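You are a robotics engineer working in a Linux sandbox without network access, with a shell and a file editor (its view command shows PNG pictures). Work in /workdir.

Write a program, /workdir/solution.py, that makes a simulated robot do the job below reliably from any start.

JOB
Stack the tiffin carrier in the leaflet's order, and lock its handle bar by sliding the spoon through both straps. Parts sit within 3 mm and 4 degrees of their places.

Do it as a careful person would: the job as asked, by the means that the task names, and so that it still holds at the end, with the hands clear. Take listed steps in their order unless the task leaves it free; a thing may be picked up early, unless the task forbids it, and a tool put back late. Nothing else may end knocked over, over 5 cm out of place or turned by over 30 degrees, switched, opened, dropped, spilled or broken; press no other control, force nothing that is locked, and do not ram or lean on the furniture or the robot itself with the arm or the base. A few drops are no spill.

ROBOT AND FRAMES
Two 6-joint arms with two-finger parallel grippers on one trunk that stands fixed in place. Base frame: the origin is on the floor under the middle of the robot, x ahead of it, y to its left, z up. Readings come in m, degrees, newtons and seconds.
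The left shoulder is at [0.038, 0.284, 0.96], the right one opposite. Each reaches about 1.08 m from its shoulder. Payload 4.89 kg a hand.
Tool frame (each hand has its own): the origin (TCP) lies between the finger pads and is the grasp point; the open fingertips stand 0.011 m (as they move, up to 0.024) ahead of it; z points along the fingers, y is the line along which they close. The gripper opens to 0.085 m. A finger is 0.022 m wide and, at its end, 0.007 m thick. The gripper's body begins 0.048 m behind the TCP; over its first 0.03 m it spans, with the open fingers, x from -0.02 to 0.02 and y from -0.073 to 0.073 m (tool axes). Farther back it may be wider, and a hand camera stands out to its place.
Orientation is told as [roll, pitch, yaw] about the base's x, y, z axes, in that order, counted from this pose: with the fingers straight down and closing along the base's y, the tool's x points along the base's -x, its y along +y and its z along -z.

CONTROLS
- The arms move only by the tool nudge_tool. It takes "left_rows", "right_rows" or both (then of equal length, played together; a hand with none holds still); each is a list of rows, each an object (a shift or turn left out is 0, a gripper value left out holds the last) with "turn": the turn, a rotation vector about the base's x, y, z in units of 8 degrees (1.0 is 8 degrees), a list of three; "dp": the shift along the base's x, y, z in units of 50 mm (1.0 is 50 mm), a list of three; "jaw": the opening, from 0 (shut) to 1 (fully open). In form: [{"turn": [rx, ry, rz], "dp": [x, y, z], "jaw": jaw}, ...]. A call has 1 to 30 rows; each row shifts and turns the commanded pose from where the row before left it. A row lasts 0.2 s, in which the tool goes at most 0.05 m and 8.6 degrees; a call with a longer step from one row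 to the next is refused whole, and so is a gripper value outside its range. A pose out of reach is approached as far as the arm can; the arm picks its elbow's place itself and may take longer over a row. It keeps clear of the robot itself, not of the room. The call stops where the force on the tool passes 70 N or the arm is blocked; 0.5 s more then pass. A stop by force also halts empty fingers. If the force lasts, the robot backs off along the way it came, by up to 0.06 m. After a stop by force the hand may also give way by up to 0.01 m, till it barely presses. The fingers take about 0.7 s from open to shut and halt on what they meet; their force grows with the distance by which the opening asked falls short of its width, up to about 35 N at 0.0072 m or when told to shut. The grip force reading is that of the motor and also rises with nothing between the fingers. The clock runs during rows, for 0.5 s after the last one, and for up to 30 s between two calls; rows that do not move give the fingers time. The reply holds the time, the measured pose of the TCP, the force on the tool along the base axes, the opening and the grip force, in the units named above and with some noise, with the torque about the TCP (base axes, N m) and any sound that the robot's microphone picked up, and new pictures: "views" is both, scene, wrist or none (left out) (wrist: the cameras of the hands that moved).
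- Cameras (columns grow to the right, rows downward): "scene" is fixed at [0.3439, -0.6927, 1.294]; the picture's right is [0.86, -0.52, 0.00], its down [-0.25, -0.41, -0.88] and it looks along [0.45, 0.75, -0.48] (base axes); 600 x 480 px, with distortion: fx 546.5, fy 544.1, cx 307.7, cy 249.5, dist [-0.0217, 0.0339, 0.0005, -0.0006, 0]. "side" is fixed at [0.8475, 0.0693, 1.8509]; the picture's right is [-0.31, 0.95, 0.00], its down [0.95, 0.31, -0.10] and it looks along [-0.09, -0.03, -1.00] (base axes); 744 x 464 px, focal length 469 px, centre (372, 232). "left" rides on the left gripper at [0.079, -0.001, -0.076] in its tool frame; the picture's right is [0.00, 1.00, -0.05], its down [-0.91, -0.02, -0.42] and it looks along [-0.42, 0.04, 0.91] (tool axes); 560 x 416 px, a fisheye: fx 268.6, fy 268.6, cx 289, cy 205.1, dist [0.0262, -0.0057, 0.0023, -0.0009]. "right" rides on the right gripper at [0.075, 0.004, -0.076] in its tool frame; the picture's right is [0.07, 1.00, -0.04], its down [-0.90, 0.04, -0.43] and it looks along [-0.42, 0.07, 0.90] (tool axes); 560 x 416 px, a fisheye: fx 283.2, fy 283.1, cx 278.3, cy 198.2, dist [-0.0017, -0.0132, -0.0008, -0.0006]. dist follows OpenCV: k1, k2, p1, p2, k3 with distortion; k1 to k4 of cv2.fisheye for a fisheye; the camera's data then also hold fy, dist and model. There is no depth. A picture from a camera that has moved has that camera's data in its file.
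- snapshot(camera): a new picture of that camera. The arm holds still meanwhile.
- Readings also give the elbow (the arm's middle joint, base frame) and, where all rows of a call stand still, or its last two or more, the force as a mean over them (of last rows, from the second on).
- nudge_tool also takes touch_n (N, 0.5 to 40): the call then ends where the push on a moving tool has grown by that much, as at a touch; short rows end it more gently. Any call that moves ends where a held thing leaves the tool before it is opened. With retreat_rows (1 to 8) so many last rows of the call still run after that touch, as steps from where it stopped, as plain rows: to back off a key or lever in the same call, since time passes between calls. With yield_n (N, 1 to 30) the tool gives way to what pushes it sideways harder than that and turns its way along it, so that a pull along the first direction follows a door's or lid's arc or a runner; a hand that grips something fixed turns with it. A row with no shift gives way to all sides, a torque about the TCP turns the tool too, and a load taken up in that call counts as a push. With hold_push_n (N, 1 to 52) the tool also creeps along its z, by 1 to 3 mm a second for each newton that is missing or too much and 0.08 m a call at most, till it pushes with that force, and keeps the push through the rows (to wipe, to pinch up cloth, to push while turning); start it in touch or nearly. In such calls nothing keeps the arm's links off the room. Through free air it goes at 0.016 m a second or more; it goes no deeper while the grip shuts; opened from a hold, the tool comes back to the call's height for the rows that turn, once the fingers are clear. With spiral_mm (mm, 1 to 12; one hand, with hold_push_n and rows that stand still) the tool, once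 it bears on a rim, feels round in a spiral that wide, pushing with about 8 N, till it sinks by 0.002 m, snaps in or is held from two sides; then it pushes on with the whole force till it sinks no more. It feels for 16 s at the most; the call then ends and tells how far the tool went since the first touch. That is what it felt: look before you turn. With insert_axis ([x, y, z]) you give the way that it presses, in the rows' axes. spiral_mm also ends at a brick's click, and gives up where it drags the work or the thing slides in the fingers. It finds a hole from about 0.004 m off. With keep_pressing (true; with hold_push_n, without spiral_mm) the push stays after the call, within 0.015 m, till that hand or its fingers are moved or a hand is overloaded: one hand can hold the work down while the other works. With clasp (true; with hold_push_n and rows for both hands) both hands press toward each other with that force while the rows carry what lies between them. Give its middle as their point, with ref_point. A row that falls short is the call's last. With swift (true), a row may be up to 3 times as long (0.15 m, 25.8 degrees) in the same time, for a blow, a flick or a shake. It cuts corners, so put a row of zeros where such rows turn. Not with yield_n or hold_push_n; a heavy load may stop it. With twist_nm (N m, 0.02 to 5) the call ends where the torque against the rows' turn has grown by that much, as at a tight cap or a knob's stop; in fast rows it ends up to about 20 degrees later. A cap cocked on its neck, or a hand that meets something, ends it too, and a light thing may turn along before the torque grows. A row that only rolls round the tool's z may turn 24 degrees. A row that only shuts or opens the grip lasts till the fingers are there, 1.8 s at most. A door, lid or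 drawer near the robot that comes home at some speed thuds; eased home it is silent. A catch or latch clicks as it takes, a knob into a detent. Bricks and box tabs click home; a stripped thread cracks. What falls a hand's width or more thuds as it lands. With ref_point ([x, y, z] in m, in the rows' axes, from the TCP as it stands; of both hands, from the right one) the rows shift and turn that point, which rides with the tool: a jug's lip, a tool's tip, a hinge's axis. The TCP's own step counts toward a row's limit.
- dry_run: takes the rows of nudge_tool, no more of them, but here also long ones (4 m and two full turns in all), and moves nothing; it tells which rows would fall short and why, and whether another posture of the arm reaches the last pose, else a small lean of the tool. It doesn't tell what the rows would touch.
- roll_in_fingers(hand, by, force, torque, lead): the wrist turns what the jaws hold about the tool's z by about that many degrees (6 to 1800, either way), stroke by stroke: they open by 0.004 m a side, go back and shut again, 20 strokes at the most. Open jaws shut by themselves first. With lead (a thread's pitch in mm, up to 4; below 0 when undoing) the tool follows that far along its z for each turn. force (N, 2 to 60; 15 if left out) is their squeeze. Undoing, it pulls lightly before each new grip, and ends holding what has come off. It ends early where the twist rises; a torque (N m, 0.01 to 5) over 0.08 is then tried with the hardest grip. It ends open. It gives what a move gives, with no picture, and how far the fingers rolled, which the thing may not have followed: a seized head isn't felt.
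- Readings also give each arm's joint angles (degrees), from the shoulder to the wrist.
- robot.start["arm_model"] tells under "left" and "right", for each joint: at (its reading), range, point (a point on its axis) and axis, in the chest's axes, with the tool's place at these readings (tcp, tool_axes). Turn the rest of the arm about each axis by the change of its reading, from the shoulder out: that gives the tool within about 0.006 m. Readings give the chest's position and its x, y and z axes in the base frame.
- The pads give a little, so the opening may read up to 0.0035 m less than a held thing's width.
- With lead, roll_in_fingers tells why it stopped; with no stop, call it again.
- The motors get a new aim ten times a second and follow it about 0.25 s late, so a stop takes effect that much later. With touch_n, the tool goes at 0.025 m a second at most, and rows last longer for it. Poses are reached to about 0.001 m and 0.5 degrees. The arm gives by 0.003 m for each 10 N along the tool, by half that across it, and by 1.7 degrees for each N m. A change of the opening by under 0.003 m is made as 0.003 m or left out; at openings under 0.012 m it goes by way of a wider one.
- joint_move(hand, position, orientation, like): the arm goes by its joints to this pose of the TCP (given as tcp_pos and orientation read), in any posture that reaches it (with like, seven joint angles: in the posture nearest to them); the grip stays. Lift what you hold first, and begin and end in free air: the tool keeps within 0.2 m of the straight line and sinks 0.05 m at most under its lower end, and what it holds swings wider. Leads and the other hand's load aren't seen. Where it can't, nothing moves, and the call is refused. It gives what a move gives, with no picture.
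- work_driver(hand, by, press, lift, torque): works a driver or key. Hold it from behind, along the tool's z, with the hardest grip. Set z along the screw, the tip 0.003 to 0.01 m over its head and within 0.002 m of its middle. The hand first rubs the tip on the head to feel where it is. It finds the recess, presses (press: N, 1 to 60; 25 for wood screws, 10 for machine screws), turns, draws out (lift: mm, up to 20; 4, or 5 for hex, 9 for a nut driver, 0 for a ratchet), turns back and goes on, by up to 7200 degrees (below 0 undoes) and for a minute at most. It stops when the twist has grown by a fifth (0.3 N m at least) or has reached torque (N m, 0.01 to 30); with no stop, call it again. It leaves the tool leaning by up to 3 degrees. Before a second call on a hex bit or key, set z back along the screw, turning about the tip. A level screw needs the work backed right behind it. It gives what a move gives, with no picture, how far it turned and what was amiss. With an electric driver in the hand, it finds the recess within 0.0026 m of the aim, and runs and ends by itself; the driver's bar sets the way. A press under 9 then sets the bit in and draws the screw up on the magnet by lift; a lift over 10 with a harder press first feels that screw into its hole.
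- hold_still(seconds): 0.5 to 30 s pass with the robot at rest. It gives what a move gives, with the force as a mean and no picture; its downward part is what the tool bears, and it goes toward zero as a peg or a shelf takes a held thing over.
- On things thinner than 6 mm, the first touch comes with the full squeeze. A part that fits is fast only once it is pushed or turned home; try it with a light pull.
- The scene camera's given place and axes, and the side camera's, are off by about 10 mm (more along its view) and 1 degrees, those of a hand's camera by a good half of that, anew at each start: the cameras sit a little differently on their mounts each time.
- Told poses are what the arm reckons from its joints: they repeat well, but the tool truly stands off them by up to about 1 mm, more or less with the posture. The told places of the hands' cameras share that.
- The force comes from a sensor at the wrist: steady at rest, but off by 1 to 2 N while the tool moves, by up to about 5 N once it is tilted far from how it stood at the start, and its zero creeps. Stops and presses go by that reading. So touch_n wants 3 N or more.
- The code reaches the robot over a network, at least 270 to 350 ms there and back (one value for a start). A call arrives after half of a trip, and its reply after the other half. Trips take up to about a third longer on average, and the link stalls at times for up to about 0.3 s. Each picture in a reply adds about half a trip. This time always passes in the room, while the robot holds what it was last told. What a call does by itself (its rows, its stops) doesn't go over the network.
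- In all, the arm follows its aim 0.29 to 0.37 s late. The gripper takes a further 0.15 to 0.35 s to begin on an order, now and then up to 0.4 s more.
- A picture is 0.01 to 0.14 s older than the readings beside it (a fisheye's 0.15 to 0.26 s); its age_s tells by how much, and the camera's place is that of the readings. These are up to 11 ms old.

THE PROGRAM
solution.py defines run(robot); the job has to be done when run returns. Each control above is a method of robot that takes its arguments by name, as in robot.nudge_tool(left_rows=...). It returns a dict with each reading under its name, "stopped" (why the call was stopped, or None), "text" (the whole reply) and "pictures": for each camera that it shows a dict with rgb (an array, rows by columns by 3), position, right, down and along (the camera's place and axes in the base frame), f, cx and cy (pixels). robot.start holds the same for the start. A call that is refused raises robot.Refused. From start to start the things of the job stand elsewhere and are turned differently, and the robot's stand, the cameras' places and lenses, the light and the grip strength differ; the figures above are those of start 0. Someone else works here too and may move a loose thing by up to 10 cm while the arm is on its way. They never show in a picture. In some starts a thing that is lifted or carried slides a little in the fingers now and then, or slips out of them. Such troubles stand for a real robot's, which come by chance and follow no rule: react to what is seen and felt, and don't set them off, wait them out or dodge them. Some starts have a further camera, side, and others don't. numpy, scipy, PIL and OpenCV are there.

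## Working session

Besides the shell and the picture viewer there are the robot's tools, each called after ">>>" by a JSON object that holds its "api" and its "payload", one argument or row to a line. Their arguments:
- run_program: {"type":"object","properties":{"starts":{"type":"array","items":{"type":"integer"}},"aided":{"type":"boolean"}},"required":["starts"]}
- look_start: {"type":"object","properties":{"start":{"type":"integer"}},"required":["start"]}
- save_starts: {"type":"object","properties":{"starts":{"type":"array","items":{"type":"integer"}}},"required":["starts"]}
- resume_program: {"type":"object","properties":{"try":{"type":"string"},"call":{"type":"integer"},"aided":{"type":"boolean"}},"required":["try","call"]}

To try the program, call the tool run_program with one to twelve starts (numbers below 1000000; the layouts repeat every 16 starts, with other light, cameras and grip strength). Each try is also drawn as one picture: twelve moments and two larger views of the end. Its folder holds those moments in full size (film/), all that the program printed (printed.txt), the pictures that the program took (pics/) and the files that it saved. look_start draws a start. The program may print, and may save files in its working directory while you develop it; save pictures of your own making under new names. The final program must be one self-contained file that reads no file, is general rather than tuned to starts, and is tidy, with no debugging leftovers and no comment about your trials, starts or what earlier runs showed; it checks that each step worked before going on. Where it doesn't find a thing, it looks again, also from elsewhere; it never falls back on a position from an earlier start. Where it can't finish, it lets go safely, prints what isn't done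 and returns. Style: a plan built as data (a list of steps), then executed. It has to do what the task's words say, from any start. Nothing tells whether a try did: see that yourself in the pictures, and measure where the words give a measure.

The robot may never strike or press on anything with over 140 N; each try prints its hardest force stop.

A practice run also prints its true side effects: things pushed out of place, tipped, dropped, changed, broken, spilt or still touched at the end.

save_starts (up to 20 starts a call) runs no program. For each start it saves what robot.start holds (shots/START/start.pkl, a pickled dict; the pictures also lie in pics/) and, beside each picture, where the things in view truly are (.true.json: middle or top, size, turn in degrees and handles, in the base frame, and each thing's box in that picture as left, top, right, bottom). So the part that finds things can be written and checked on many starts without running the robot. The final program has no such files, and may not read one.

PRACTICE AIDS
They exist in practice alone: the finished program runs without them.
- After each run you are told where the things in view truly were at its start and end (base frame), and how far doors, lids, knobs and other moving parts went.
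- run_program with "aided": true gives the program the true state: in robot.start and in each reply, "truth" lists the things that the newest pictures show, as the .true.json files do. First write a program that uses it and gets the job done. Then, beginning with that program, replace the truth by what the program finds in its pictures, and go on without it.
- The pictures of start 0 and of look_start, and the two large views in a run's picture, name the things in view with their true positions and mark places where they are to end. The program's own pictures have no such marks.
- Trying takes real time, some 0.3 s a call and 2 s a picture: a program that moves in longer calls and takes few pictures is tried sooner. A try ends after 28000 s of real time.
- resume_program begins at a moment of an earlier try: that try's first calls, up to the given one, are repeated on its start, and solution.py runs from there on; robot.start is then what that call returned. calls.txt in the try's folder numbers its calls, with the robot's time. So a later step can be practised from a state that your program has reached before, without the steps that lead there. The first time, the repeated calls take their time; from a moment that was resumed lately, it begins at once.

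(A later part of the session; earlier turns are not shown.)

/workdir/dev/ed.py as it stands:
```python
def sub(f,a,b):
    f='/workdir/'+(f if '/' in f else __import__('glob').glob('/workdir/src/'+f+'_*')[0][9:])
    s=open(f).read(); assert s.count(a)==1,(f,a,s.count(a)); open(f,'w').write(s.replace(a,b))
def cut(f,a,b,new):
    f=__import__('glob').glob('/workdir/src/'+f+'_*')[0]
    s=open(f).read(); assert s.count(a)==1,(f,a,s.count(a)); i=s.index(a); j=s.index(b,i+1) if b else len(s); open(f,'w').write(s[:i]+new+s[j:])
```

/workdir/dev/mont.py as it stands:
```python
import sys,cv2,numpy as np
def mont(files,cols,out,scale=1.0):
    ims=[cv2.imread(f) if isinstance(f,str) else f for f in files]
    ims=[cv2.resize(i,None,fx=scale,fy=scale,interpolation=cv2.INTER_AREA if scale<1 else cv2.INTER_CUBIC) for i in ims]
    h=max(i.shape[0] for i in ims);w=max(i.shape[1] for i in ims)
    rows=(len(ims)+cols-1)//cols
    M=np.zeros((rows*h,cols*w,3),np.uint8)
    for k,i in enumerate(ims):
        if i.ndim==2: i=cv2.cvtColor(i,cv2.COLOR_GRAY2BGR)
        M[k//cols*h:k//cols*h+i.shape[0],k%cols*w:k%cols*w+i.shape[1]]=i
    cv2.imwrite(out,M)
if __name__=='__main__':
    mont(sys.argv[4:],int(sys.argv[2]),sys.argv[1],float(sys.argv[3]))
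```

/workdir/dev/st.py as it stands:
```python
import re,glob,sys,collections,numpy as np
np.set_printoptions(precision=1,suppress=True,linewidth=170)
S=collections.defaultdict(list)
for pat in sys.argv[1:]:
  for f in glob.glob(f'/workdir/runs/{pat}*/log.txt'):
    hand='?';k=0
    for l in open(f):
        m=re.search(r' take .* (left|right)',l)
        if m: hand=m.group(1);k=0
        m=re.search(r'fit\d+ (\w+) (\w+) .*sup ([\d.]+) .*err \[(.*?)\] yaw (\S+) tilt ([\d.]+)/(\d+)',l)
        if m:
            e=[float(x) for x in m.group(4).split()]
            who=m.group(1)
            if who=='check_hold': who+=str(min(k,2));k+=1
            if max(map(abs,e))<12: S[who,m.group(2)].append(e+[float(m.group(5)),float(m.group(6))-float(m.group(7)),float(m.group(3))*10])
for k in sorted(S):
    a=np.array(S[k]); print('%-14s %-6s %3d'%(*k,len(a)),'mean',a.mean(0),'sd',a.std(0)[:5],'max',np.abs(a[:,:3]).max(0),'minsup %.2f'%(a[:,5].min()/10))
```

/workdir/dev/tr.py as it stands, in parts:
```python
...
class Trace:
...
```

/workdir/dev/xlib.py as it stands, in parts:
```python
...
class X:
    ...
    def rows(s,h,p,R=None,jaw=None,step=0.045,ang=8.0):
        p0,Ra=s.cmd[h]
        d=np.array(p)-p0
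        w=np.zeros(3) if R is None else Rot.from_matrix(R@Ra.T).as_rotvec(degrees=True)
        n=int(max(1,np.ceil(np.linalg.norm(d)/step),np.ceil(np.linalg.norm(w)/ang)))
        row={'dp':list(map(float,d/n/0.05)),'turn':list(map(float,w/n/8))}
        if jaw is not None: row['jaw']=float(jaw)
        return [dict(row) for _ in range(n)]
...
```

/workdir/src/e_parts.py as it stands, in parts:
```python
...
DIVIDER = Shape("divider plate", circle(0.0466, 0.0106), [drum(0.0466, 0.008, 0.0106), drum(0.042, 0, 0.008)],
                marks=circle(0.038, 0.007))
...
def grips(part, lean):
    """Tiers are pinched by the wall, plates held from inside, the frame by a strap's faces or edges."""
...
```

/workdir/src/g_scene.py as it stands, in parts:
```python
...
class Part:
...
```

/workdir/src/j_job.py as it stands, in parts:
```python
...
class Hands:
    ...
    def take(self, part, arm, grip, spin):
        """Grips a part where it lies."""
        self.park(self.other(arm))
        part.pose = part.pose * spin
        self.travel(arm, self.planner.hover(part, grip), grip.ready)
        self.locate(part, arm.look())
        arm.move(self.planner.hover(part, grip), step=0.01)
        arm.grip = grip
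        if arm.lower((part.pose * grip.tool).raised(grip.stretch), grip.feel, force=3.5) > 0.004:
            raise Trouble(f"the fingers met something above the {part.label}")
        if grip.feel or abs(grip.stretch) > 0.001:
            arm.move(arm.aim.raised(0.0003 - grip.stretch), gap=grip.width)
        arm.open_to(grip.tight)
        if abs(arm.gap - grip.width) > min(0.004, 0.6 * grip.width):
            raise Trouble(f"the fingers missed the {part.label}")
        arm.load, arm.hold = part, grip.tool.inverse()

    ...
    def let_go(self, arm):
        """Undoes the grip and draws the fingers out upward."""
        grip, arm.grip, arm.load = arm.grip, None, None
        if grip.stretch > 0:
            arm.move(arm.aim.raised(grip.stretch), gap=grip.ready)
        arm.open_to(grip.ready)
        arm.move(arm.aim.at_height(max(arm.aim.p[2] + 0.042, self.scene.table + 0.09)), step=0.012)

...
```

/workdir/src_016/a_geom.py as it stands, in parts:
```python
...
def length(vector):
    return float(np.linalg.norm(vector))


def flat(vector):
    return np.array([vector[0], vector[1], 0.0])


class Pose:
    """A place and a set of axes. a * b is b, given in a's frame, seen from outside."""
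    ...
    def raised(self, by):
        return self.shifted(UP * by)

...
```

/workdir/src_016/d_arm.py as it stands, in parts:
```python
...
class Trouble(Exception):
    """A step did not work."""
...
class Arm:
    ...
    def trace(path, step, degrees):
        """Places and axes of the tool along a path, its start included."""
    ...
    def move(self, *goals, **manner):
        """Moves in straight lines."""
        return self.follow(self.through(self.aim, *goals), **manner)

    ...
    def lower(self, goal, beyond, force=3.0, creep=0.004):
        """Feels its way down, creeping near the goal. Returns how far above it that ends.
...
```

```bash
cd /workdir/dev && python st.py 021 | cut -c1-170; grep -E "is_seated|follow_pile" ../runs/021_start164/log.txt | sed -E 's/\[-?0.0 -?0.0 -?0.0\] //g; s/ +/ /g; s/moved //; s/tilt.*//; s/yaw 0.0//' | cut -c1-110 | head -36
```

```text
check_hold0    bar     12 mean [0.2 0.1 0.2 0.  0.3 8.7] sd [0.5 0.6 0.5 0.2 0.1] max [1.3 1.3 1.3] minsup 0.70
check_hold0    lid     13 mean [ 0.1  0.  -0.2  0.   0.2  9.5] sd [0.5 0.5 0.6 0.  0.1] max [1.  1.2 1.1] minsup 0.87
check_hold0    plate   36 mean [0.3 0.3 0.3 0.  0.2 8.7] sd [0.4 0.6 0.6 0.  0.2] max [1.1 1.4 1.9] minsup 0.66
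check_hold0    spoon   11 mean [ 0.1 -0.2 -0.6  0.2 -0.   7.3] sd [0.3 1.6 0.7 0.3 0.5] max [0.8 4.1 1.6] minsup 0.65
check_hold0    tier    52 mean [ 0.1  0.1 -0.1  0.   0.6  8.8] sd [0.5 0.6 0.7 0.  0.7] max [1.2 1.7 2.4] minsup 0.75
check_hold1    bar     12 mean [ 0.1 -0.4  0.1 -0.   0.1  7.9] sd [0.6 0.5 0.7 0.3 0.4] max [1.2 1.2 1.4] minsup 0.59
check_hold1    lid     12 mean [ 0.1 -0.  -0.2  0.   0.3  9.3] sd [0.4 0.5 0.7 0.  0.2] max [0.7 1.2 1.3] minsup 0.85
check_hold1    plate   35 mean [0.3 0.1 0.2 0.  0.3 7.9] sd [0.5 0.5 0.6 0.  0.2] max [1.2 1.3 1.6] minsup 0.61
check_hold1    spoon   11 mean [ 0.2 -0.3 -0.4  0.  -0.3  7.3] sd [0.7 1.2 0.7 0.3 0.5] max [1.6 2.5 1.3] minsup 0.64
check_hold1    tier    50 mean [ 0.3 -0.1 -0.7  0.  -0.2  8.1] sd [0.5 0.8 0.8 0.  0.7] max [1.2 1.9 2.2] minsup 0.64
check_hold2    lid     11 mean [-0.2 -0.1 -0.4  0.   0.4  9.3] sd [0.2 0.6 0.6 0.  0.2] max [0.5 1.3 1.6] minsup 0.81
check_hold2    plate   34 mean [ 0.4 -0.   0.2  0.   0.3  9.1] sd [0.4 0.6 0.5 0.  0.4] max [1.  1.3 1.4] minsup 0.82
check_hold2    tier    47 mean [ 0.4  0.  -0.5  0.  -0.6  8.4] sd [0.5 0.6 0.7 0.  0.4] max [1.6 1.3 2.2] minsup 0.62
follow_pile    frame  296 mean [ 0.6 -0.   0.1  0.   0.   7.6] sd [0.5 0.6 0.4 0.6 0. ] max [2.1 2.4 1.2] minsup 0.54
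is_seated      bar     12 mean [-0.9  0.   0.4 -0.1  1.3  6.8] sd [0.8 0.7 0.6 0.4 0.8] max [1.9 1.2 1.6] minsup 0.55
is_seated      lid     12 mean [-0.   0.  -0.2  0.   0.1  9.4] sd [0.6 0.5 0.7 0.  0.1] max [1.2 1.  1.5] minsup 0.87
is_seated      plate   36 mean [ 0.4  0.1 -0.4  0.   0.3  9. ] sd [0.5 0.6 0.5 0.  0.1] max [1.3 1.2 1.2] minsup 0.75
is_seated      tier    49 mean [ 0.3 -0.1 -0.1  0.   0.6  8.1] sd [0.6 0.6 0.7 0.  0.7] max [2.  1.3 1.8] minsup 0.56
locate         bar     13 mean [ 0.2 -0.  -0.   0.   0.   8.8] sd [0.5 0.8 0.4 0.3 0. ] max [1.2 1.6 0.8] minsup 0.79
locate         frame   20 mean [ 0.4 -0.1 -0.1  0.1  0.   8.1] sd [0.5 0.6 0.5 0.4 0. ] max [1.3 1.5 1.2] minsup 0.66
locate         lid     13 mean [-0.  -0.   0.   0.   0.   9.4] sd [0.4 0.3 0.6 0.  0. ] max [0.8 0.7 1. ] minsup 0.83
locate         plate   40 mean [ 0.3  0.1 -0.1  0.   0.   9.6] sd [0.4 0.6 0.3 0.  0. ] max [1.2 1.2 0.7] minsup 0.90
locate         spoon   14 mean [ 0.8  0.3 -1.1 -0.  -0.8  8.7] sd [0.5 0.9 1.4 0.2 1. ] max [1.9 2.7 5.5] minsup 0.75
locate         tier    54 mean [-0.   0.   0.1  0.   0.   8.8] sd [0.4 0.6 0.4 0.  0.1] max [1.  1.2 0.7] minsup 0.74
measure_spoon  spoon   37 mean [ 0.5 -0.4 -1.1 -0.1 -0.6  7.5] sd [0.4 0.9 0.4 0.5 0.9] max [1.3 1.7 1.7] minsup 0.62
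watch          lid     69 mean [-0.   0.2 -0.1  0.  -0.   6.5] sd [0.6 0.7 0.5 0.  0.1] max [1.  2.  1.6] minsup 0.52
 122 fit2 follow_pile frame [18] sup 0.80 [0.1 0.2 0.0] [0.0 0.0 -0.2] err [0.5 -0.6 0.8] yaw 0.1 
 145 fit6 follow_pile frame [21] sup 0.77 [0.1 1.7 0.0] [0.0 0.0 -0.1] err [0.6 1.0 0.8]  
 169 fit8 follow_pile frame [23] sup 0.83 [0.4 -0.5 0.0] [0.0 0.0 0.1] err [1.0 0.5 0.8] yaw 0.2 
 169 fit9 is_seated tier [23] sup 0.75 [0.0 0.0 -0.4] [-0.0 2.1 0.0] err [0.8 0.5 -0.3]  
 169 is_seated True [0.0 0.0 -0.4]
 194 fit13 follow_pile frame [26] sup 0.80 [-0.7 -1.4 0.0] [0.0 0.0 0.1] err [0.3 -0.8 0.8] yaw 0.2 
 222 fit15 follow_pile frame [28] sup 0.84 [0.3 0.4 0.0] [0.0 0.0 -0.3] err [0.6 -0.5 0.8] yaw -0.0 
 222 fit16 is_seated plate [28] sup 0.76 [0.9 -0.1 -0.3] [0.2 0.2 0.0] err [0.5 -0.6 -0.8]  
 222 is_seated True [0.9 -0.1 -0.3]
 300 fit18 follow_pile frame [42] sup 0.82 [-0.3 -0.4 0.0] [0.0 0.0 0.2] err [0.3 -0.8 0.8] yaw 0.2 
 326 fit22 follow_pile frame [45] sup 0.81 [0.5 -0.2 0.0] [0.0 0.0 0.1] err [0.9 -1.0 0.8] yaw 0.3 
 350 fit24 follow_pile frame [47] sup 0.80 [-0.3 0.1 0.0] err [0.6 -0.8 0.8] yaw 0.3 
 350 fit25 is_seated tier [47] sup 0.65 [1.1 -0.3 -0.1] [0.1 -0.2 0.0] err [0.6 -1.2 -0.4]  
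 350 is_seated True [1.1 -0.3 -0.1]
 372 fit29 follow_pile frame [50] sup 0.78 [-0.2 -0.0 0.0] [0.0 0.0 0.2] err [0.4 -0.8 0.8] yaw 0.6 
 397 fit31 follow_pile frame [52] sup 0.78 [-0.0 0.1 0.0] [0.0 0.0 -0.5] err [0.3 -0.8 0.8] yaw 0.1 
 397 fit32 is_seated plate [52] sup 0.91 [0.4 1.2 0.4] [0.3 0.5 0.0] err [-0.2 -0.6 0.5]  
 397 is_seated True [0.4 1.2 0.4]
 419 fit36 follow_pile frame [55] sup 0.78 [0.2 -0.5 0.0] err [0.5 -1.3 0.8]  
 439 fit38 follow_pile frame [57] sup 0.75 [-0.1 0.5 0.0] err [0.4 -0.7 0.8] yaw 0.1 
 439 fit39 is_seated tier [57] sup 0.80 [-0.0 -0.4 0.5] [-0.5 -0.5 0.0] err [0.2 -0.9 0.8]  
 439 is_seated True [-0.0 -0.4 0.5]
 466 fit43 follow_pile frame [60] sup 0.88 [0.6 1.6 0.0] [0.0 0.0 0.1] err [1.0 0.9 0.8] yaw 0.2 
 488 fit45 follow_pile frame [62] sup 0.77 [-0.2 -0.4 0.0] [0.0 0.0 0.2] err [0.9 0.5 0.8] yaw 0.3 
 488 fit46 is_seated plate [62] sup 0.95 [2.5 -0.1 0.6] [0.1 0.1 0.0] err [0.4 0.3 0.3]  
 488 is_seated True [2.5 -0.1 0.6]
 513 fit50 follow_pile frame [65] sup 0.68 [0.2 -1.5 0.0] [0.0 0.0 0.1] err [1.0 -1.0 0.8] yaw 0.4 
 532 fit52 follow_pile frame [67] sup 0.70 [-0.3 0.4 0.0] err [0.7 -0.6 0.8] yaw 0.4 
 532 fit53 is_seated tier [67] sup 0.87 [3.4 -0.3 -0.4] [-0.1 0.4 0.0] err [-0.7 -0.8 -0.5]  
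 532 is_seated False [3.4 -0.3 -0.4]
 550 fit57 follow_pile frame [70] sup 0.66 [0.2 -0.3 0.0] [0.0 0.0 -0.2] err [0.9 -0.9 0.8] yaw 0.2 
 571 fit59 follow_pile frame [72] sup 0.72 [-0.3 0.0 0.0] [0.0 0.0 -0.1] err [0.6 -0.9 0.8] yaw 0.1 
 571 fit60 is_seated tier [72] sup 0.86 [0.4 -0.3 -0.9] [-0.4 0.2 0.0] err [0.1 -1.0 -0.9]  
 571 is_seated True [0.4 -0.3 -0.9]
 642 fit62 follow_pile frame [86] sup 0.72 [0.1 0.5 0.0] [0.0 0.0 0.1] err [0.7 -0.4 0.8] yaw 0.2 
 674 fit66 follow_pile frame [89] sup 0.81 [0.0 1.6 0.0] err [0.7 1.2 0.8] yaw 0.2 
```

```bash
cd /workdir/dev && for r in 109 143 174 147 164 105 107; do echo "== $r"; grep -B3 -E "TROUBLE (stack|thread)" ../runs/021_start$r/log.txt | sed -E 's/\[-?0.0 -?0.0 -?0.0\] //g; s/ +/ /g; s/moved //; s/; the commanded pose is now the measured one//; s/ F \[.*//' | grep -v -E "^--|TROUBLE" | cut -c1-130; done
```

```text
== 109
 599 lower False [0.0 -0.0 -0.4]
 602 open_to 24.4
 605 STOP left stopped in row 7 (left hand): the held thing left the tool [] [-0.1, 0.2, -1.3]
== 143
 275 open_to 3.6
 277 fit20 check_hold tier [32] sup 0.92 [-0.2 -0.6 -0.2] [-0.5 -0.4 -0.0] err [0.9 -0.4 -0.2] yaw 0.0 tilt 0.7/0
 280 STOP right stopped in row 5 (right hand): the held thing left the tool [] [0.6, 0.4, -0.1]
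 597 open_to 34.7
 599 fit58 check_hold lid [72] sup 0.97 [0.4 -0.2 -0.2] [-0.0 0.1 -0.0] err [0.2 0.1 -0.5] yaw 0.0 tilt 0.1/0
 602 STOP right stopped in row 4 (right hand): the held thing left the tool [] [-0.2, 0.4, -0.7]
 797 lower False [0.1 0.9 -0.2]
 801 open_to 8.9
 807 STOP right stopped in row 14 (right hand): the held thing left the tool ['heard: thud'] [0.9, 0.0, -0.3]
== 174
 295 fit26 locate plate [36] sup 0.95 [0.2 -0.1 0.0] err [1.0 0.1 -0.1] yaw 0.0 tilt 0.0/0
 302 lower False [-0.4 0.2 -3.9]
 307 fit27 check_hold plate [37] sup 0.13 [-0.1 1.2 -1.1] [0.7 -1.8 0.0] err [32.6 80.5 55.8] yaw 0.0 tilt 2.1/0
== 147
 112 fit2 check_hold tier [18] sup 0.88 [0.0 -0.5 -3.7] [-0.0 -0.5 0.0] err [0.7 -0.1 -0.3] yaw 0.0 tilt 0.5/1
 118 fit3 check_hold tier [19] sup 0.92 [0.6 -0.4 -0.7] [-0.1 -0.2 -0.0] err [0.6 -1.4 -0.8] yaw 0.0 tilt 0.2/1
 118 fit4 follow_pile frame [19] sup 0.19 [0.4 -0.4 0.0] [0.0 0.0 -0.2] err [27.2 73.5 -0.2] yaw -0.7 tilt 0.0/0
 671 lower True [0.7 0.2 -0.3]
 674 open_to 8.4
 678 STOP right stopped in row 6 (right hand): the held thing left the tool [] [0.2, -0.2, 0.0]
== 164
 232 lower False [-0.2 0.3 -0.0]
 234 open_to 3.6
 236 STOP left stopped in row 6 (left hand): the held thing left the tool [] [0.1, 0.2, -0.4]
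 571 take lid right lean0 
 579 fit61 locate lid [73] sup 0.03 [-1.2 0.6 0.0] err [-42.7 63.1 0.6] yaw 0.0 tilt 0.0/0
== 105
 322 open_to 3.6
 325 fit32 check_hold tier [40] sup 0.91 [0.6 0.2 -0.0] [-0.2 -0.4 -0.0] err [0.2 0.1 -0.1] yaw 0.0 tilt 0.8/0
 327 STOP left stopped in row 4 (left hand): the held thing left the tool [] [0.5, 0.0, -0.9]
 408 lower False [0.1 0.2 -0.2]
 410 open_to 3.6
 412 STOP left stopped in row 8 (left hand): the held thing left the tool [] [0.5, 1.0, -0.7]
== 107
 478 lower False [-0.3 -1.2 -0.4]
 482 open_to 34.4
 483 STOP right stopped in row 6 (right hand): the held thing left the tool [] [-0.4, 0.1, -0.1]
```

```bash
cd /workdir/dev && cat > t34.py <<'E'
"true offsets of the pile's parts from the frame over time"
from tr import *
for run in sorted(glob.glob(f'/workdir/runs/{sys.argv[1]}*/trace.pkl')):
    D=pickle.load(open(run,'rb')); last=None; rows=[]
    for i,(who,h,g,p,T) in enumerate(D['pics']+[('end','',0,0,D['end'])]):
        fr=[t for t in T if t['name'].endswith('frame')]
        if not fr: continue
        c=np.array(fr[0]['centre'])
        P=sorted([t for t in T if t is not fr[0] and length(flat(c-t['centre']))<0.008],key=lambda t:t['centre'][2])
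        s=' '.join('%s%+d%+d'%(t['name'].split()[-1][0],*np.round((t['centre']-c)[:2]*1000))+('/%d'%t['tilt'] if t['tilt']>1 else '') for t in P)
        if s!=last: rows.append('%d %s %s %s'%(i,who[:6],c[:2],s))
        last=s
    print(run.split('/')[-2],'\n'.join(rows if len(sys.argv)>2 else rows[-1:]))
E
python t34.py 021_start164 1; python t34.py 021; python t34.py 016; ./L 021_start164 439 535
```

```text
021_start164 0 overvi [0.826 0.042] 
22 insert [0.72  0.111] t+0+0/2
23 look_f [0.72  0.111] t+1+0
26 insert [0.72  0.111] t+1+0 p+1+1
27 insert [0.72  0.111] t+1+0 p+0+0
28 look_f [0.72  0.111] t+1+0 p+1+0
46 insert [0.72  0.111] t+1+0 p+1+0 t+1+1
47 look_f [0.72  0.111] t+1+0 p+1+0 t+1+0
50 insert [0.72  0.111] t+1+0 p+1+0 t+1+0 p+1+0
51 insert [0.72  0.111] t+1+0 p+1+0 t+1+0 p+0-1
52 look_f [0.72  0.111] t+1+0 p+1+0 t+1+0 p+1+1
56 insert [0.72  0.111] t+1+0 p+1+0 t+1+0 p+1+1 t+0-1
57 look_f [0.72  0.111] t+1+0 p+1+0 t+1+0 p+0+1 t+0+0
60 insert [0.72  0.111] t+1+0 p+1+0 t+1+0 p+0+1 t+0+0 p+1-2
61 insert [0.72  0.111] t+1+0 p+1+0 t+1+0 p+0+1 t+0+0 p+1+1
62 look_f [0.72  0.111] t+1+0 p+1+0 t+1+0 p+2+0 t+3+0 p+3+0
66 insert [0.72  0.111] t+1+0 p+1+0 t+1+0 p+2+0 t+3+0 p+3+0 t+2-1
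67 look_f [0.72  0.111] t+1+0 p+1+0 t+1+0 p+2+0 t+3+0 p+3+0 t+5+0
69 stack [0.72  0.111] t+1+0 p+1+0 t+2+0 p+3+1 t+4+0 p+4+0 t+4+0
70 insert [0.72  0.111] t+1+0 p+1+0 t+2+0 p+3+1 t+4+0 p+4+0
71 insert [0.72  0.111] t+1+0 p+1+0 t+2+0 p+3+1 t+4+0 p+4+0 t+0-1
72 look_f [0.72  0.111] t+1+0 p+1+0 t+2+0 p+3+1 t+3+0 p+1+0 t+1+0
89 insert [0.72  0.111] t+1+0 p+1+0 t+2+0 p+3+1 t+3+0 p+1+0 t+1+0 l+1+0
90 insert [0.72  0.111] t+1+0 p+1+0 t+2+0 p+3+1 t+3+0 p+1+0 t+1+0 l+1+1
95 look_f [0.72  0.111] t+1+0 p+1+0 t+2+0 p+3+1 t+3+0 p+1+0 t+1+0 l+1+1 b+2+0
021_start104 64 look_f [0.749 0.071] t+0+0 p+0+0 t+2+0 p+2+1 t+1+0 p+0-1 t+1+0 l+0+0 b+1-1
021_start105 100 look_f [0.791 0.011] t+0+0 p-1-1 t+1-1 p+1+0 t+2+0 p+2+0 t+1+0 l+0-1 b+0+0
021_start107 76 look_f [ 0.8   -0.002] t+0+0 p+0+0 t+0+1 p+0+0 t+0-1 p+0+0 t+1+0 l+1+1 b+1+1
021_start109 80 look_f [0.751 0.061] t+0+1 p+0+0 t+0+1 p+0-1 t-1-1 p-1+0 t+0+0 l+1+1 b+0+0
021_start115 60 look_f [0.717 0.094] t+0+0 p+1+0 t+2+0 p+1+0 t+0+0 p+0+0 t+0+0 l+1+1 b+1-1
021_start138 84 watch [0.789 0.009] t+0+0 p+1-1 t+1-1 p+0-1 t-1-2 p-2-1 t-1+0 l-1+0 b+1+0
021_start143 94 look_f [0.8   0.001] t+1+1 p+0+1 t+0+2 p+0+2 t+1+2 p+1+1 t+0+1 l+0+2 b+1+0
021_start147 104 look_f [0.719 0.041] t+0+0 p+0+0 t+1+1 p+0+0 t+0-1 p+0+0 t+0-1 l+0+0 b+0+0
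021_start156 71 watch [ 0.74  -0.091] t+1+0 p+0+1 t+0+1 p+1+0 t+0+0 p+0-1 t+1-2 l+1-1 b+0+2
021_start164 95 look_f [0.72  0.111] t+1+0 p+1+0 t+2+0 p+3+1 t+3+0 p+1+0 t+1+0 l+1+1 b+2+0
021_start167 60 look_f [ 0.724 -0.031] t+0+0 p+0-1 t+1-2 p+1-1 t+1+0 p+1+1 t+1+1 l+0+1 b+1+0
021_start174 87 watch [0.74  0.049] t+1+0 p+1-1 t+0-2 p+1-2 t+0-2 p+1-1 t+1+0 l+1+0 b+1+0
016_start48 82 look_f [0.745 0.07 ] t+0-1 p+0+0 t+0-1 p+0-1 t+1-1 p+0+0 t-1-1 l+0+0 b+0+0
016_start49 64 look_f [0.771 0.041] t+0+0 p-1+0 t-1+0 p-1+0 t+0+1 p+1+1 t+0+1 l+0+1 b+0+0
016_start50 95 look_f [0.744 0.091] t+1+0 p+0+0 t+1-1 p+0-1 t+0+0 p+0-1 t+1-1 l+0+0 b-1-1
016_start51 0 overvi [0.717 0.094] 
016_start52 97 look_f [0.721 0.113] t-1+0 p-1+0 t-2+1 p-2+1 t-1+1 p-1+1 t-2+1 l-2+1 b+0+0
016_start53 68 watch [ 0.79  -0.016] t+0+1 p+0+1 t+1+2 p+1+1 t+0+0 p+0-1 t+1+0 l+0+0 b+0+0
016_start54 79 watch [ 0.693 -0.011] t+0+1 p+1+1 t+2+0 p+1+0 t+0-1 p+0-1 t+1-1 l+0+0 b+0-1
016_start55 60 look_f [ 0.725 -0.031] t+1+0 p+1+0 t+1+1 p+0+0 t+0+0 p+0+1 t+1+1 l+1+1 b+0+0
 439 fit38 follow_pile frame [57] sup 0.75 [-0.1 0.5 0.0] err [0.4 -0.7 0.8] yaw 0.1 
 439 fit39 is_seated tier [57] sup 0.80 [-0.0 -0.4 0.5] [-0.5 -0.5 0.0] err [0.2 -0.9 0.8] tilt 0.8/0
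 439 is_seated True [-0.0 -0.4 0.5]
 439 stack divider plate
 439 take divider plate right lean8 
 447 fit40 locate plate [58] sup 0.94 [0.4 0.4 0.0] err [0.9 0.9 -0.1] 
 454 lower True [0.5 0.3 -0.9]
 460 fit41 hold plate [59] sup 0.66 [-0.9 -0.0 1.1] [-0.0 0.2 0.0] err [0.4 0.3 0.9] tilt 0.1/0
 466 fit42 hold plate [60] sup 0.79 [0.3 -0.3 -0.7] [0.6 -0.2 0.0] err [0.2 0.8 -0.3] tilt 0.8/0
 466 fit43 follow_pile frame [60] sup 0.88 [0.6 1.6 0.0] [0.0 0.0 0.1] err [1.0 0.9 0.8] yaw 0.2 
 473 fit44 hold plate [61] sup 0.87 [-0.2 -0.3 0.4] [-0.1 0.1 0.0] err [-0.0 -0.3 0.1] tilt 0.1/1
 480 lower True [0.2 -0.0 0.3]
 480 let_go right
 488 fit45 follow_pile frame [62] sup 0.77 [-0.2 -0.4 0.0] [0.0 0.0 0.2] err [0.9 0.5 0.8] yaw 0.3 
 488 fit46 is_seated plate [62] sup 0.95 [2.5 -0.1 0.6] [0.1 0.1 0.0] err [0.4 0.3 0.3] tilt 0.1/0
 488 is_seated True [2.5 -0.1 0.6]
 488 stack tier
 488 take tier left lean0 
 499 fit47 locate tier [63] sup 0.90 [-0.8 0.1 0.0] err [0.2 -0.9 0.6] 
 504 lower False [0.1 -0.3 -0.1]
 506 open_to 3.6
 508 fit48 hold tier [64] sup 0.89 [0.0 -1.0 -4.2] [-0.7 0.5 -0.0] err [-0.3 -0.8 1.1] tilt 0.9/1
 513 fit49 hold tier [65] sup 0.83 [0.6 -0.4 -1.1] [-0.7 -0.4 -0.0] err [-0.8 -0.8 0.2] tilt 0.8/0
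 513 fit50 follow_pile frame [65] sup 0.68 [0.2 -1.5 0.0] [0.0 0.0 0.1] err [1.0 -1.0 0.8] yaw 0.4 
 520 fit51 hold tier [66] sup 0.89 [0.7 0.3 -0.3] [0.7 -0.8 -0.0] err [-0.1 -1.1 -0.4] tilt 1.3/1
 526 lower True [0.4 -0.2 -1.5]
 526 let_go left
 532 fit52 follow_pile frame [67] sup 0.70 [-0.3 0.4 0.0] err [0.7 -0.6 0.8] yaw 0.4 
 532 fit53 is_seated tier [67] sup 0.87 [3.4 -0.3 -0.4] [-0.1 0.4 0.0] err [-0.7 -0.8 -0.5] tilt 0.4/0
 532 is_seated False [3.4 -0.3 -0.4]
 532 take tier left lean0 
```

```bash
cd /workdir/dev && cat > t35.py <<'E'
"how far parts move between the last look in hand and after the release (tool y, tool x)"
from tr import *
import collections
R=collections.defaultdict(list)
for pat in sys.argv[1:]:
  for run in sorted(glob.glob(f'/workdir/runs/{pat}*/trace.pkl')):
    T=Trace(run.split('/')[-2])
    for i,f in enumerate(T.fits):
        if f['who']=='is_seated' and T.fits[i-2]['who']=='check_hold':
            g=T.fits[i-2]; kind=f['state'][f['parts'][0]][0].split()[-1]
            def pile(k):
                Tr=T.D['pics'][k][4]; c=f['state'][f['parts'][0]][1]
                return sorted([t for t in Tr if 'frame' not in t['name'] and length(flat(c-t['centre']))<0.01],key=lambda t:t['centre'][2])
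            a,b=pile(g['views'][0]),pile(f['views'][0])
            if len(a)!=len(b) or not a: continue
            d=np.array([np.subtract(y['centre'],x['centre']) for x,y in zip(a,b)])*1000; d[:,2]=0
            tp,tR=g['tools'][0]; y=tR[:,1]*(np.sign(tR[:,1]@(a[-1]['centre']-tp)) if kind=='tier' else 1)
            R[kind].append([d[-1]@y,d[-1]@tR[:,0],d[-2]@y if len(d)>1 else 0,d[-2]@tR[:,0] if len(d)>1 else 0])
            if np.abs(d).max()>1.5: print(run.split('/')[-2],kind,'lean %.0f'%np.degrees(np.arccos(-tR[2,2])),np.round(d@y).astype(int),np.round(d@tR[:,0]).astype(int))
for k,a in R.items(): print(k,len(a),np.mean(a,0),np.std(a,0))
E
python t35.py 016 021
```

```text
016_start48 plate lean 0 [0 2] [ 0 -1]
016_start48 plate lean 0 [-1 -1 -2 -1] [ 0  0 -1  1]
016_start48 plate lean 1 [0 0 0 0 0 2] [0 0 0 0 0 0]
016_start49 plate lean 1 [ 0 -1 -1 -2] [ 0  0  0 -1]
016_start49 plate lean 0 [0 0 0 0 0 3] [0 0 0 0 0 1]
016_start50 plate lean 0 [1 1] [-1 -1]
016_start50 plate lean 0 [ 0  0  0 -2] [0 0 0 1]
016_start53 tier lean 1 [0 0 0 0 2] [0 0 0 0 0]
016_start54 tier lean 5 [1] [-2]
016_start54 plate lean 0 [0 1 1 1] [ 0  1  1 -1]
016_start55 tier lean 1 [ 0  0  0  0  0 -1  0] [ 0  0  0  0  0 -2  1]
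021_start104 plate lean 0 [0 1 1 2] [ 0  1  0 -1]
021_start105 tier lean 1 [0 0 2] [0 0 0]
021_start105 plate lean 0 [ 0 -1 -3 -1] [0 0 1 1]
021_start105 plate lean 0 [0 0 3 3 4 3] [ 0  0 -1 -1  0 -1]
021_start107 plate lean 1 [0 1 1 2] [ 0 -1  0 -1]
021_start107 tier lean 2 [0 0 0 1 2] [ 0  0  0 -1  0]
021_start109 tier lean 3 [0 0 0] [ 0  0 -2]
021_start138 tier lean 1 [0 0 0 0 1] [ 0  0  0  0 -2]
021_start138 plate lean 0 [ 0  0  0  0 -1 -2] [ 0  0 -1 -1  0  0]
021_start143 plate lean 0 [1 1 1 2] [0 0 0 1]
021_start143 plate lean 0 [ 0  0  1  0  0 -1] [ 0 -1 -2 -1  0 -2]
021_start143 tier lean 1 [ 0  0  0  0  0 -2  1] [ 0  0  0  0  0  0 -1]
021_start147 tier lean 1 [0 0 0] [ 0  0 -2]
021_start156 tier lean 1 [0 0 0] [ 0 -1 -2]
021_start164 plate lean 0 [0 0 0 2] [0 0 0 1]
021_start164 plate lean 8 [ 0  0  0 -2 -3 -2] [ 0  0  0  0 -1  0]
021_start164 tier lean 1 [0 0 0 0 0 0 3] [0 0 0 0 0 0 0]
021_start164 tier lean 1 [ 0  0  0  0 -1 -3  1] [0 0 0 0 0 1 1]
021_start167 tier lean 3 [0 0 1] [ 0  1 -2]
021_start167 plate lean 0 [ 0 -1 -2 -1] [0 2 2 0]
021_start167 tier lean 0 [0 0 0 0 0 0 0] [ 0  0  0  0  0  0 -2]
021_start174 plate lean 0 [ 0 -1 -1 -2] [ 0 -1  0  1]
tier 77 [ 0.436 -0.314 -0.012 -0.039] [0.765 0.881 0.642 0.485]
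plate 55 [ 0.011 -0.155 -0.068 -0.004] [1.392 0.619 1.061 0.615]
lid 19 [-0.141 -0.051 -0.231 -0.214] [0.736 0.471 0.485 0.437]
```

```bash
cd /workdir/dev && grep -n -A8 "def let_go" ../src/j_job.py && python - <<'E'
from ed import *
sub('j','''        """Undoes the grip and draws the fingers out upward."""
        grip, arm.grip, arm.load = arm.grip, None, None
        if grip.stretch > 0:
            arm.move(arm.aim.raised(grip.stretch), gap=grip.ready)
''','''        """Undoes the grip and draws the fingers out upward. Where they close to let go, they lengthen and must rise."""
        grip, arm.grip, arm.load = arm.grip, None, None
        if grip.stretch > 0:
            for gap in ((grip.width + grip.ready) / 2, grip.ready):
                arm.move(arm.aim.raised(grip.stretch), gap=gap)
''')
from load import *
p=Part(DIVIDER,Pose(),1.0); g=grips(p,0)[0]; print(g.stretch,g.width,g.ready)
E
./L 021_start174 285 385; grep -n -E "^ *(13[0-9]|14[0-4])\b" ../runs/021_start174/calls.txt | cut -c1-200 | head -16
```

```text
109:    def let_go(self, arm):
110-        """Undoes the grip and draws the fingers out upward."""
111-        grip, arm.grip, arm.load = arm.grip, None, None
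112-        if grip.stretch > 0:
113-            arm.move(arm.aim.raised(grip.stretch), gap=grip.ready)
114-        arm.open_to(grip.ready)
115-        arm.move(arm.aim.at_height(max(arm.aim.p[2] + 0.042, self.scene.table + 0.09)), step=0.012)
116-
117-    def set_down(self, arm, pose):
0.002290611463186598 0.0683 0.0593
 291 fit24 follow_pile frame [35] sup 0.71 [-0.7 1.3 0.0] [0.0 0.0 -1.4] err [1.1 0.4 1.2] yaw -1.8 
 291 fit25 is_seated tier [35] sup 0.85 [0.2 -0.9 -0.1] err [0.2 -0.5 -0.4] 
 291 is_seated True [0.2 -0.9 -0.1]
 291 stack divider plate
 291 take divider plate left lean0 
 295 fit26 locate plate [36] sup 0.95 [0.2 -0.1 0.0] err [1.0 0.1 -0.1] 
 302 lower False [-0.4 0.2 -3.9]
 307 fit27 hold plate [37] sup 0.13 [-0.1 1.2 -1.1] [0.7 -1.8 0.0] err [32.6 80.5 55.8] tilt 2.1/0
 307 TROUBLE stack the divider plate does not lie in the fingers as it should
 307 recover
 317 lower True [0.3 0.2 5.1]
 317 let_go left
 322 overview 
 385 fit28 follow_pile frame [50] sup 0.71 [0.1 0.3 0.0] err [1.1 0.7 1.2] yaw -1.8 
 385 stack divider plate
 385 take divider plate left lean0 
130:130 287.1 s nudge_tool
131:131 290.9 s nudge_tool
132:132 291.2 s snapshot
133:133 295.1 s nudge_tool
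134:134 295.4 s snapshot
135:135 296.9 s nudge_tool
136:136 302.1 s nudge_tool
137:137 303.4 s nudge_tool
138:138 304.6 s nudge_tool
139:139 307.2 s nudge_tool
140:140 307.5 s snapshot
141:141 309.8 s nudge_tool
142:142 311.6 s nudge_tool
143:143 315.2 s nudge_tool
144:144 316.8 s nudge_tool
```

```bash
cd /workdir/dev && python - <<'E'
from ed import *
sub('j','''        if arm.lower((part.pose * grip.tool).raised(grip.stretch), grip.feel, force=3.5) > 0.004:
            raise Trouble(f"the fingers met something above the {part.label}")''','''        if not -0.003 < arm.lower((part.pose * grip.tool).raised(grip.stretch), grip.feel, force=3.5) < 0.004:
            raise Trouble(f"the fingers do not find the {part.label} at its height")''')
E
./L 014_start35 455 495 | cut -c1-140; ./L 014_start38 548 580| cut -c1-140; grep -h -B1 "fit.* check_hold plate" ../runs/0{16,21}*/log.txt | grep lower | awk '{print $3,$6}' | sort | uniq -c | tr '\n' ';'; grep -h "left the tool" ../runs/01[246]*/log.txt | cut -c1-50,120-170
```

```text
 456 settle [-0.3 0.5 -0.5]
 460 fit45 hold plate [61] sup 0.93 [0.1 -0.6 -0.7] [-0.4 -0.5 -0.0] err [-0.9 -1.1 -0.4] tilt 0.5/0
 465 settle [-0.0 0.4 -0.4]
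 467 lower True [-0.1 -0.7 2.2]
 467 let_go left
 476 fit46 pile frame [62] sup 0.79 [-1.4 -0.1 -0.0] [0.2 0.3 0.1] err [0.1 -0.4 -1.4] yaw -0.5 tilt 0.3/0
 476 fit47 is_seated plate [62] sup 0.96 [1.6 0.7 2.5] [0.5 -0.2 0.0] err [-0.3 -0.8 -0.2] tilt 0.5/0
 476 is_seated False [1.6 0.7 2.5]
 476 take divider plate left lean0 
 480 fit48 locate plate [63] sup 0.94 [-0.3 -0.4 0.4] err [-0.6 -1.2 0.2] tilt 0.5/0
 485 lower True [-0.2 -0.5 -1.0]
 490 fit49 hold plate [64] sup 0.35 [-1.7 3.9 -6.7] [-0.4 -2.3 -0.0] err [-0.7 4.6 12.7] tilt 2.6/0
 492 fit50 hold plate [65] sup 0.09 [1.5 -1.1 2.9] [-0.4 -0.3 0.0] err [1.6 -0.7 94.2] tilt 0.7/0
 492 TROUBLE stack the divider plate is not in the fingers
 492 recover
 492 let_go left
 549 open_to 3.6
 550 fit62 hold tier [62] sup 0.91 [-0.0 1.0 0.2] [0.6 -0.3 0.0] err [0.1 0.5 -1.3] tilt 0.9/0
 554 fit63 hold tier [63] sup 0.75 [0.4 0.9 0.1] [0.2 -0.3 0.0] err [-0.4 0.9 -2.0] tilt 0.4/1
 554 fit64 follow_pile plate [63] sup 0.91 [0.5 2.3 0.0] err [1.9 1.5 -2.8] tilt 0.4/0
 561 fit65 hold tier [64] sup 0.90 [-0.1 -0.8 -0.3] [-0.2 0.1 -0.0] err [0.4 0.5 -1.9] tilt 0.1/1
 568 lower True [0.3 0.1 2.8]
 571 lower True [-0.5 0.2 2.1]
 571 let_go right
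 578 fit66 pile frame [65] sup 0.79 [-1.2 -2.1 -0.0] [-0.0 0.3 0.1] err [0.8 -0.6 -3.4] yaw -0.0 tilt 0.3/0
 578 fit67 is_seated tier [65] sup 0.90 [1.1 1.9 2.5] [-0.1 -0.3 0.0] err [-0.1 -0.6 -0.9] tilt 0.3/0
 578 is_seated False [1.1 1.9 2.5]
 578 TROUBLE stack the tier does not sit straight
 578 recover
 578 overview 
      1 False -3.9];      2 True -0.0];      2 True -0.1];      6 True -0.2];      4 True -0.3];      3 True -0.4];      5 True -0.5];      9 True -0.6];      5 True -0.7];      3 True -0.8];      3 True -0.9];      2 True -1.0];      4 True -1.1];      1 True -1.6];      1 True -1.8];      2 True 0.0];      2 True 0.1];      1 True 0.2];      1 True 0.3];      1 True 0.5];  587   STOP right stopped in row 5 (right hand): one [] [-0.4, -0.4, 0.0]
  343   STOP left stopped in row 8 (left hand): the [] [-0.2, -0.2, 0.1]
```

```bash
cd /workdir && cat src/*.py dev/trace.py > solution.py && python -c "import solution" && cd dev && (export OMP_NUM_THREADS=1 OPENBLAS_NUM_THREADS=1; nohup python kin.py 'range(16)' '[1,2,3]' > /tmp/kj 2>&1 &) ; echo ok
```

```text
ok
```

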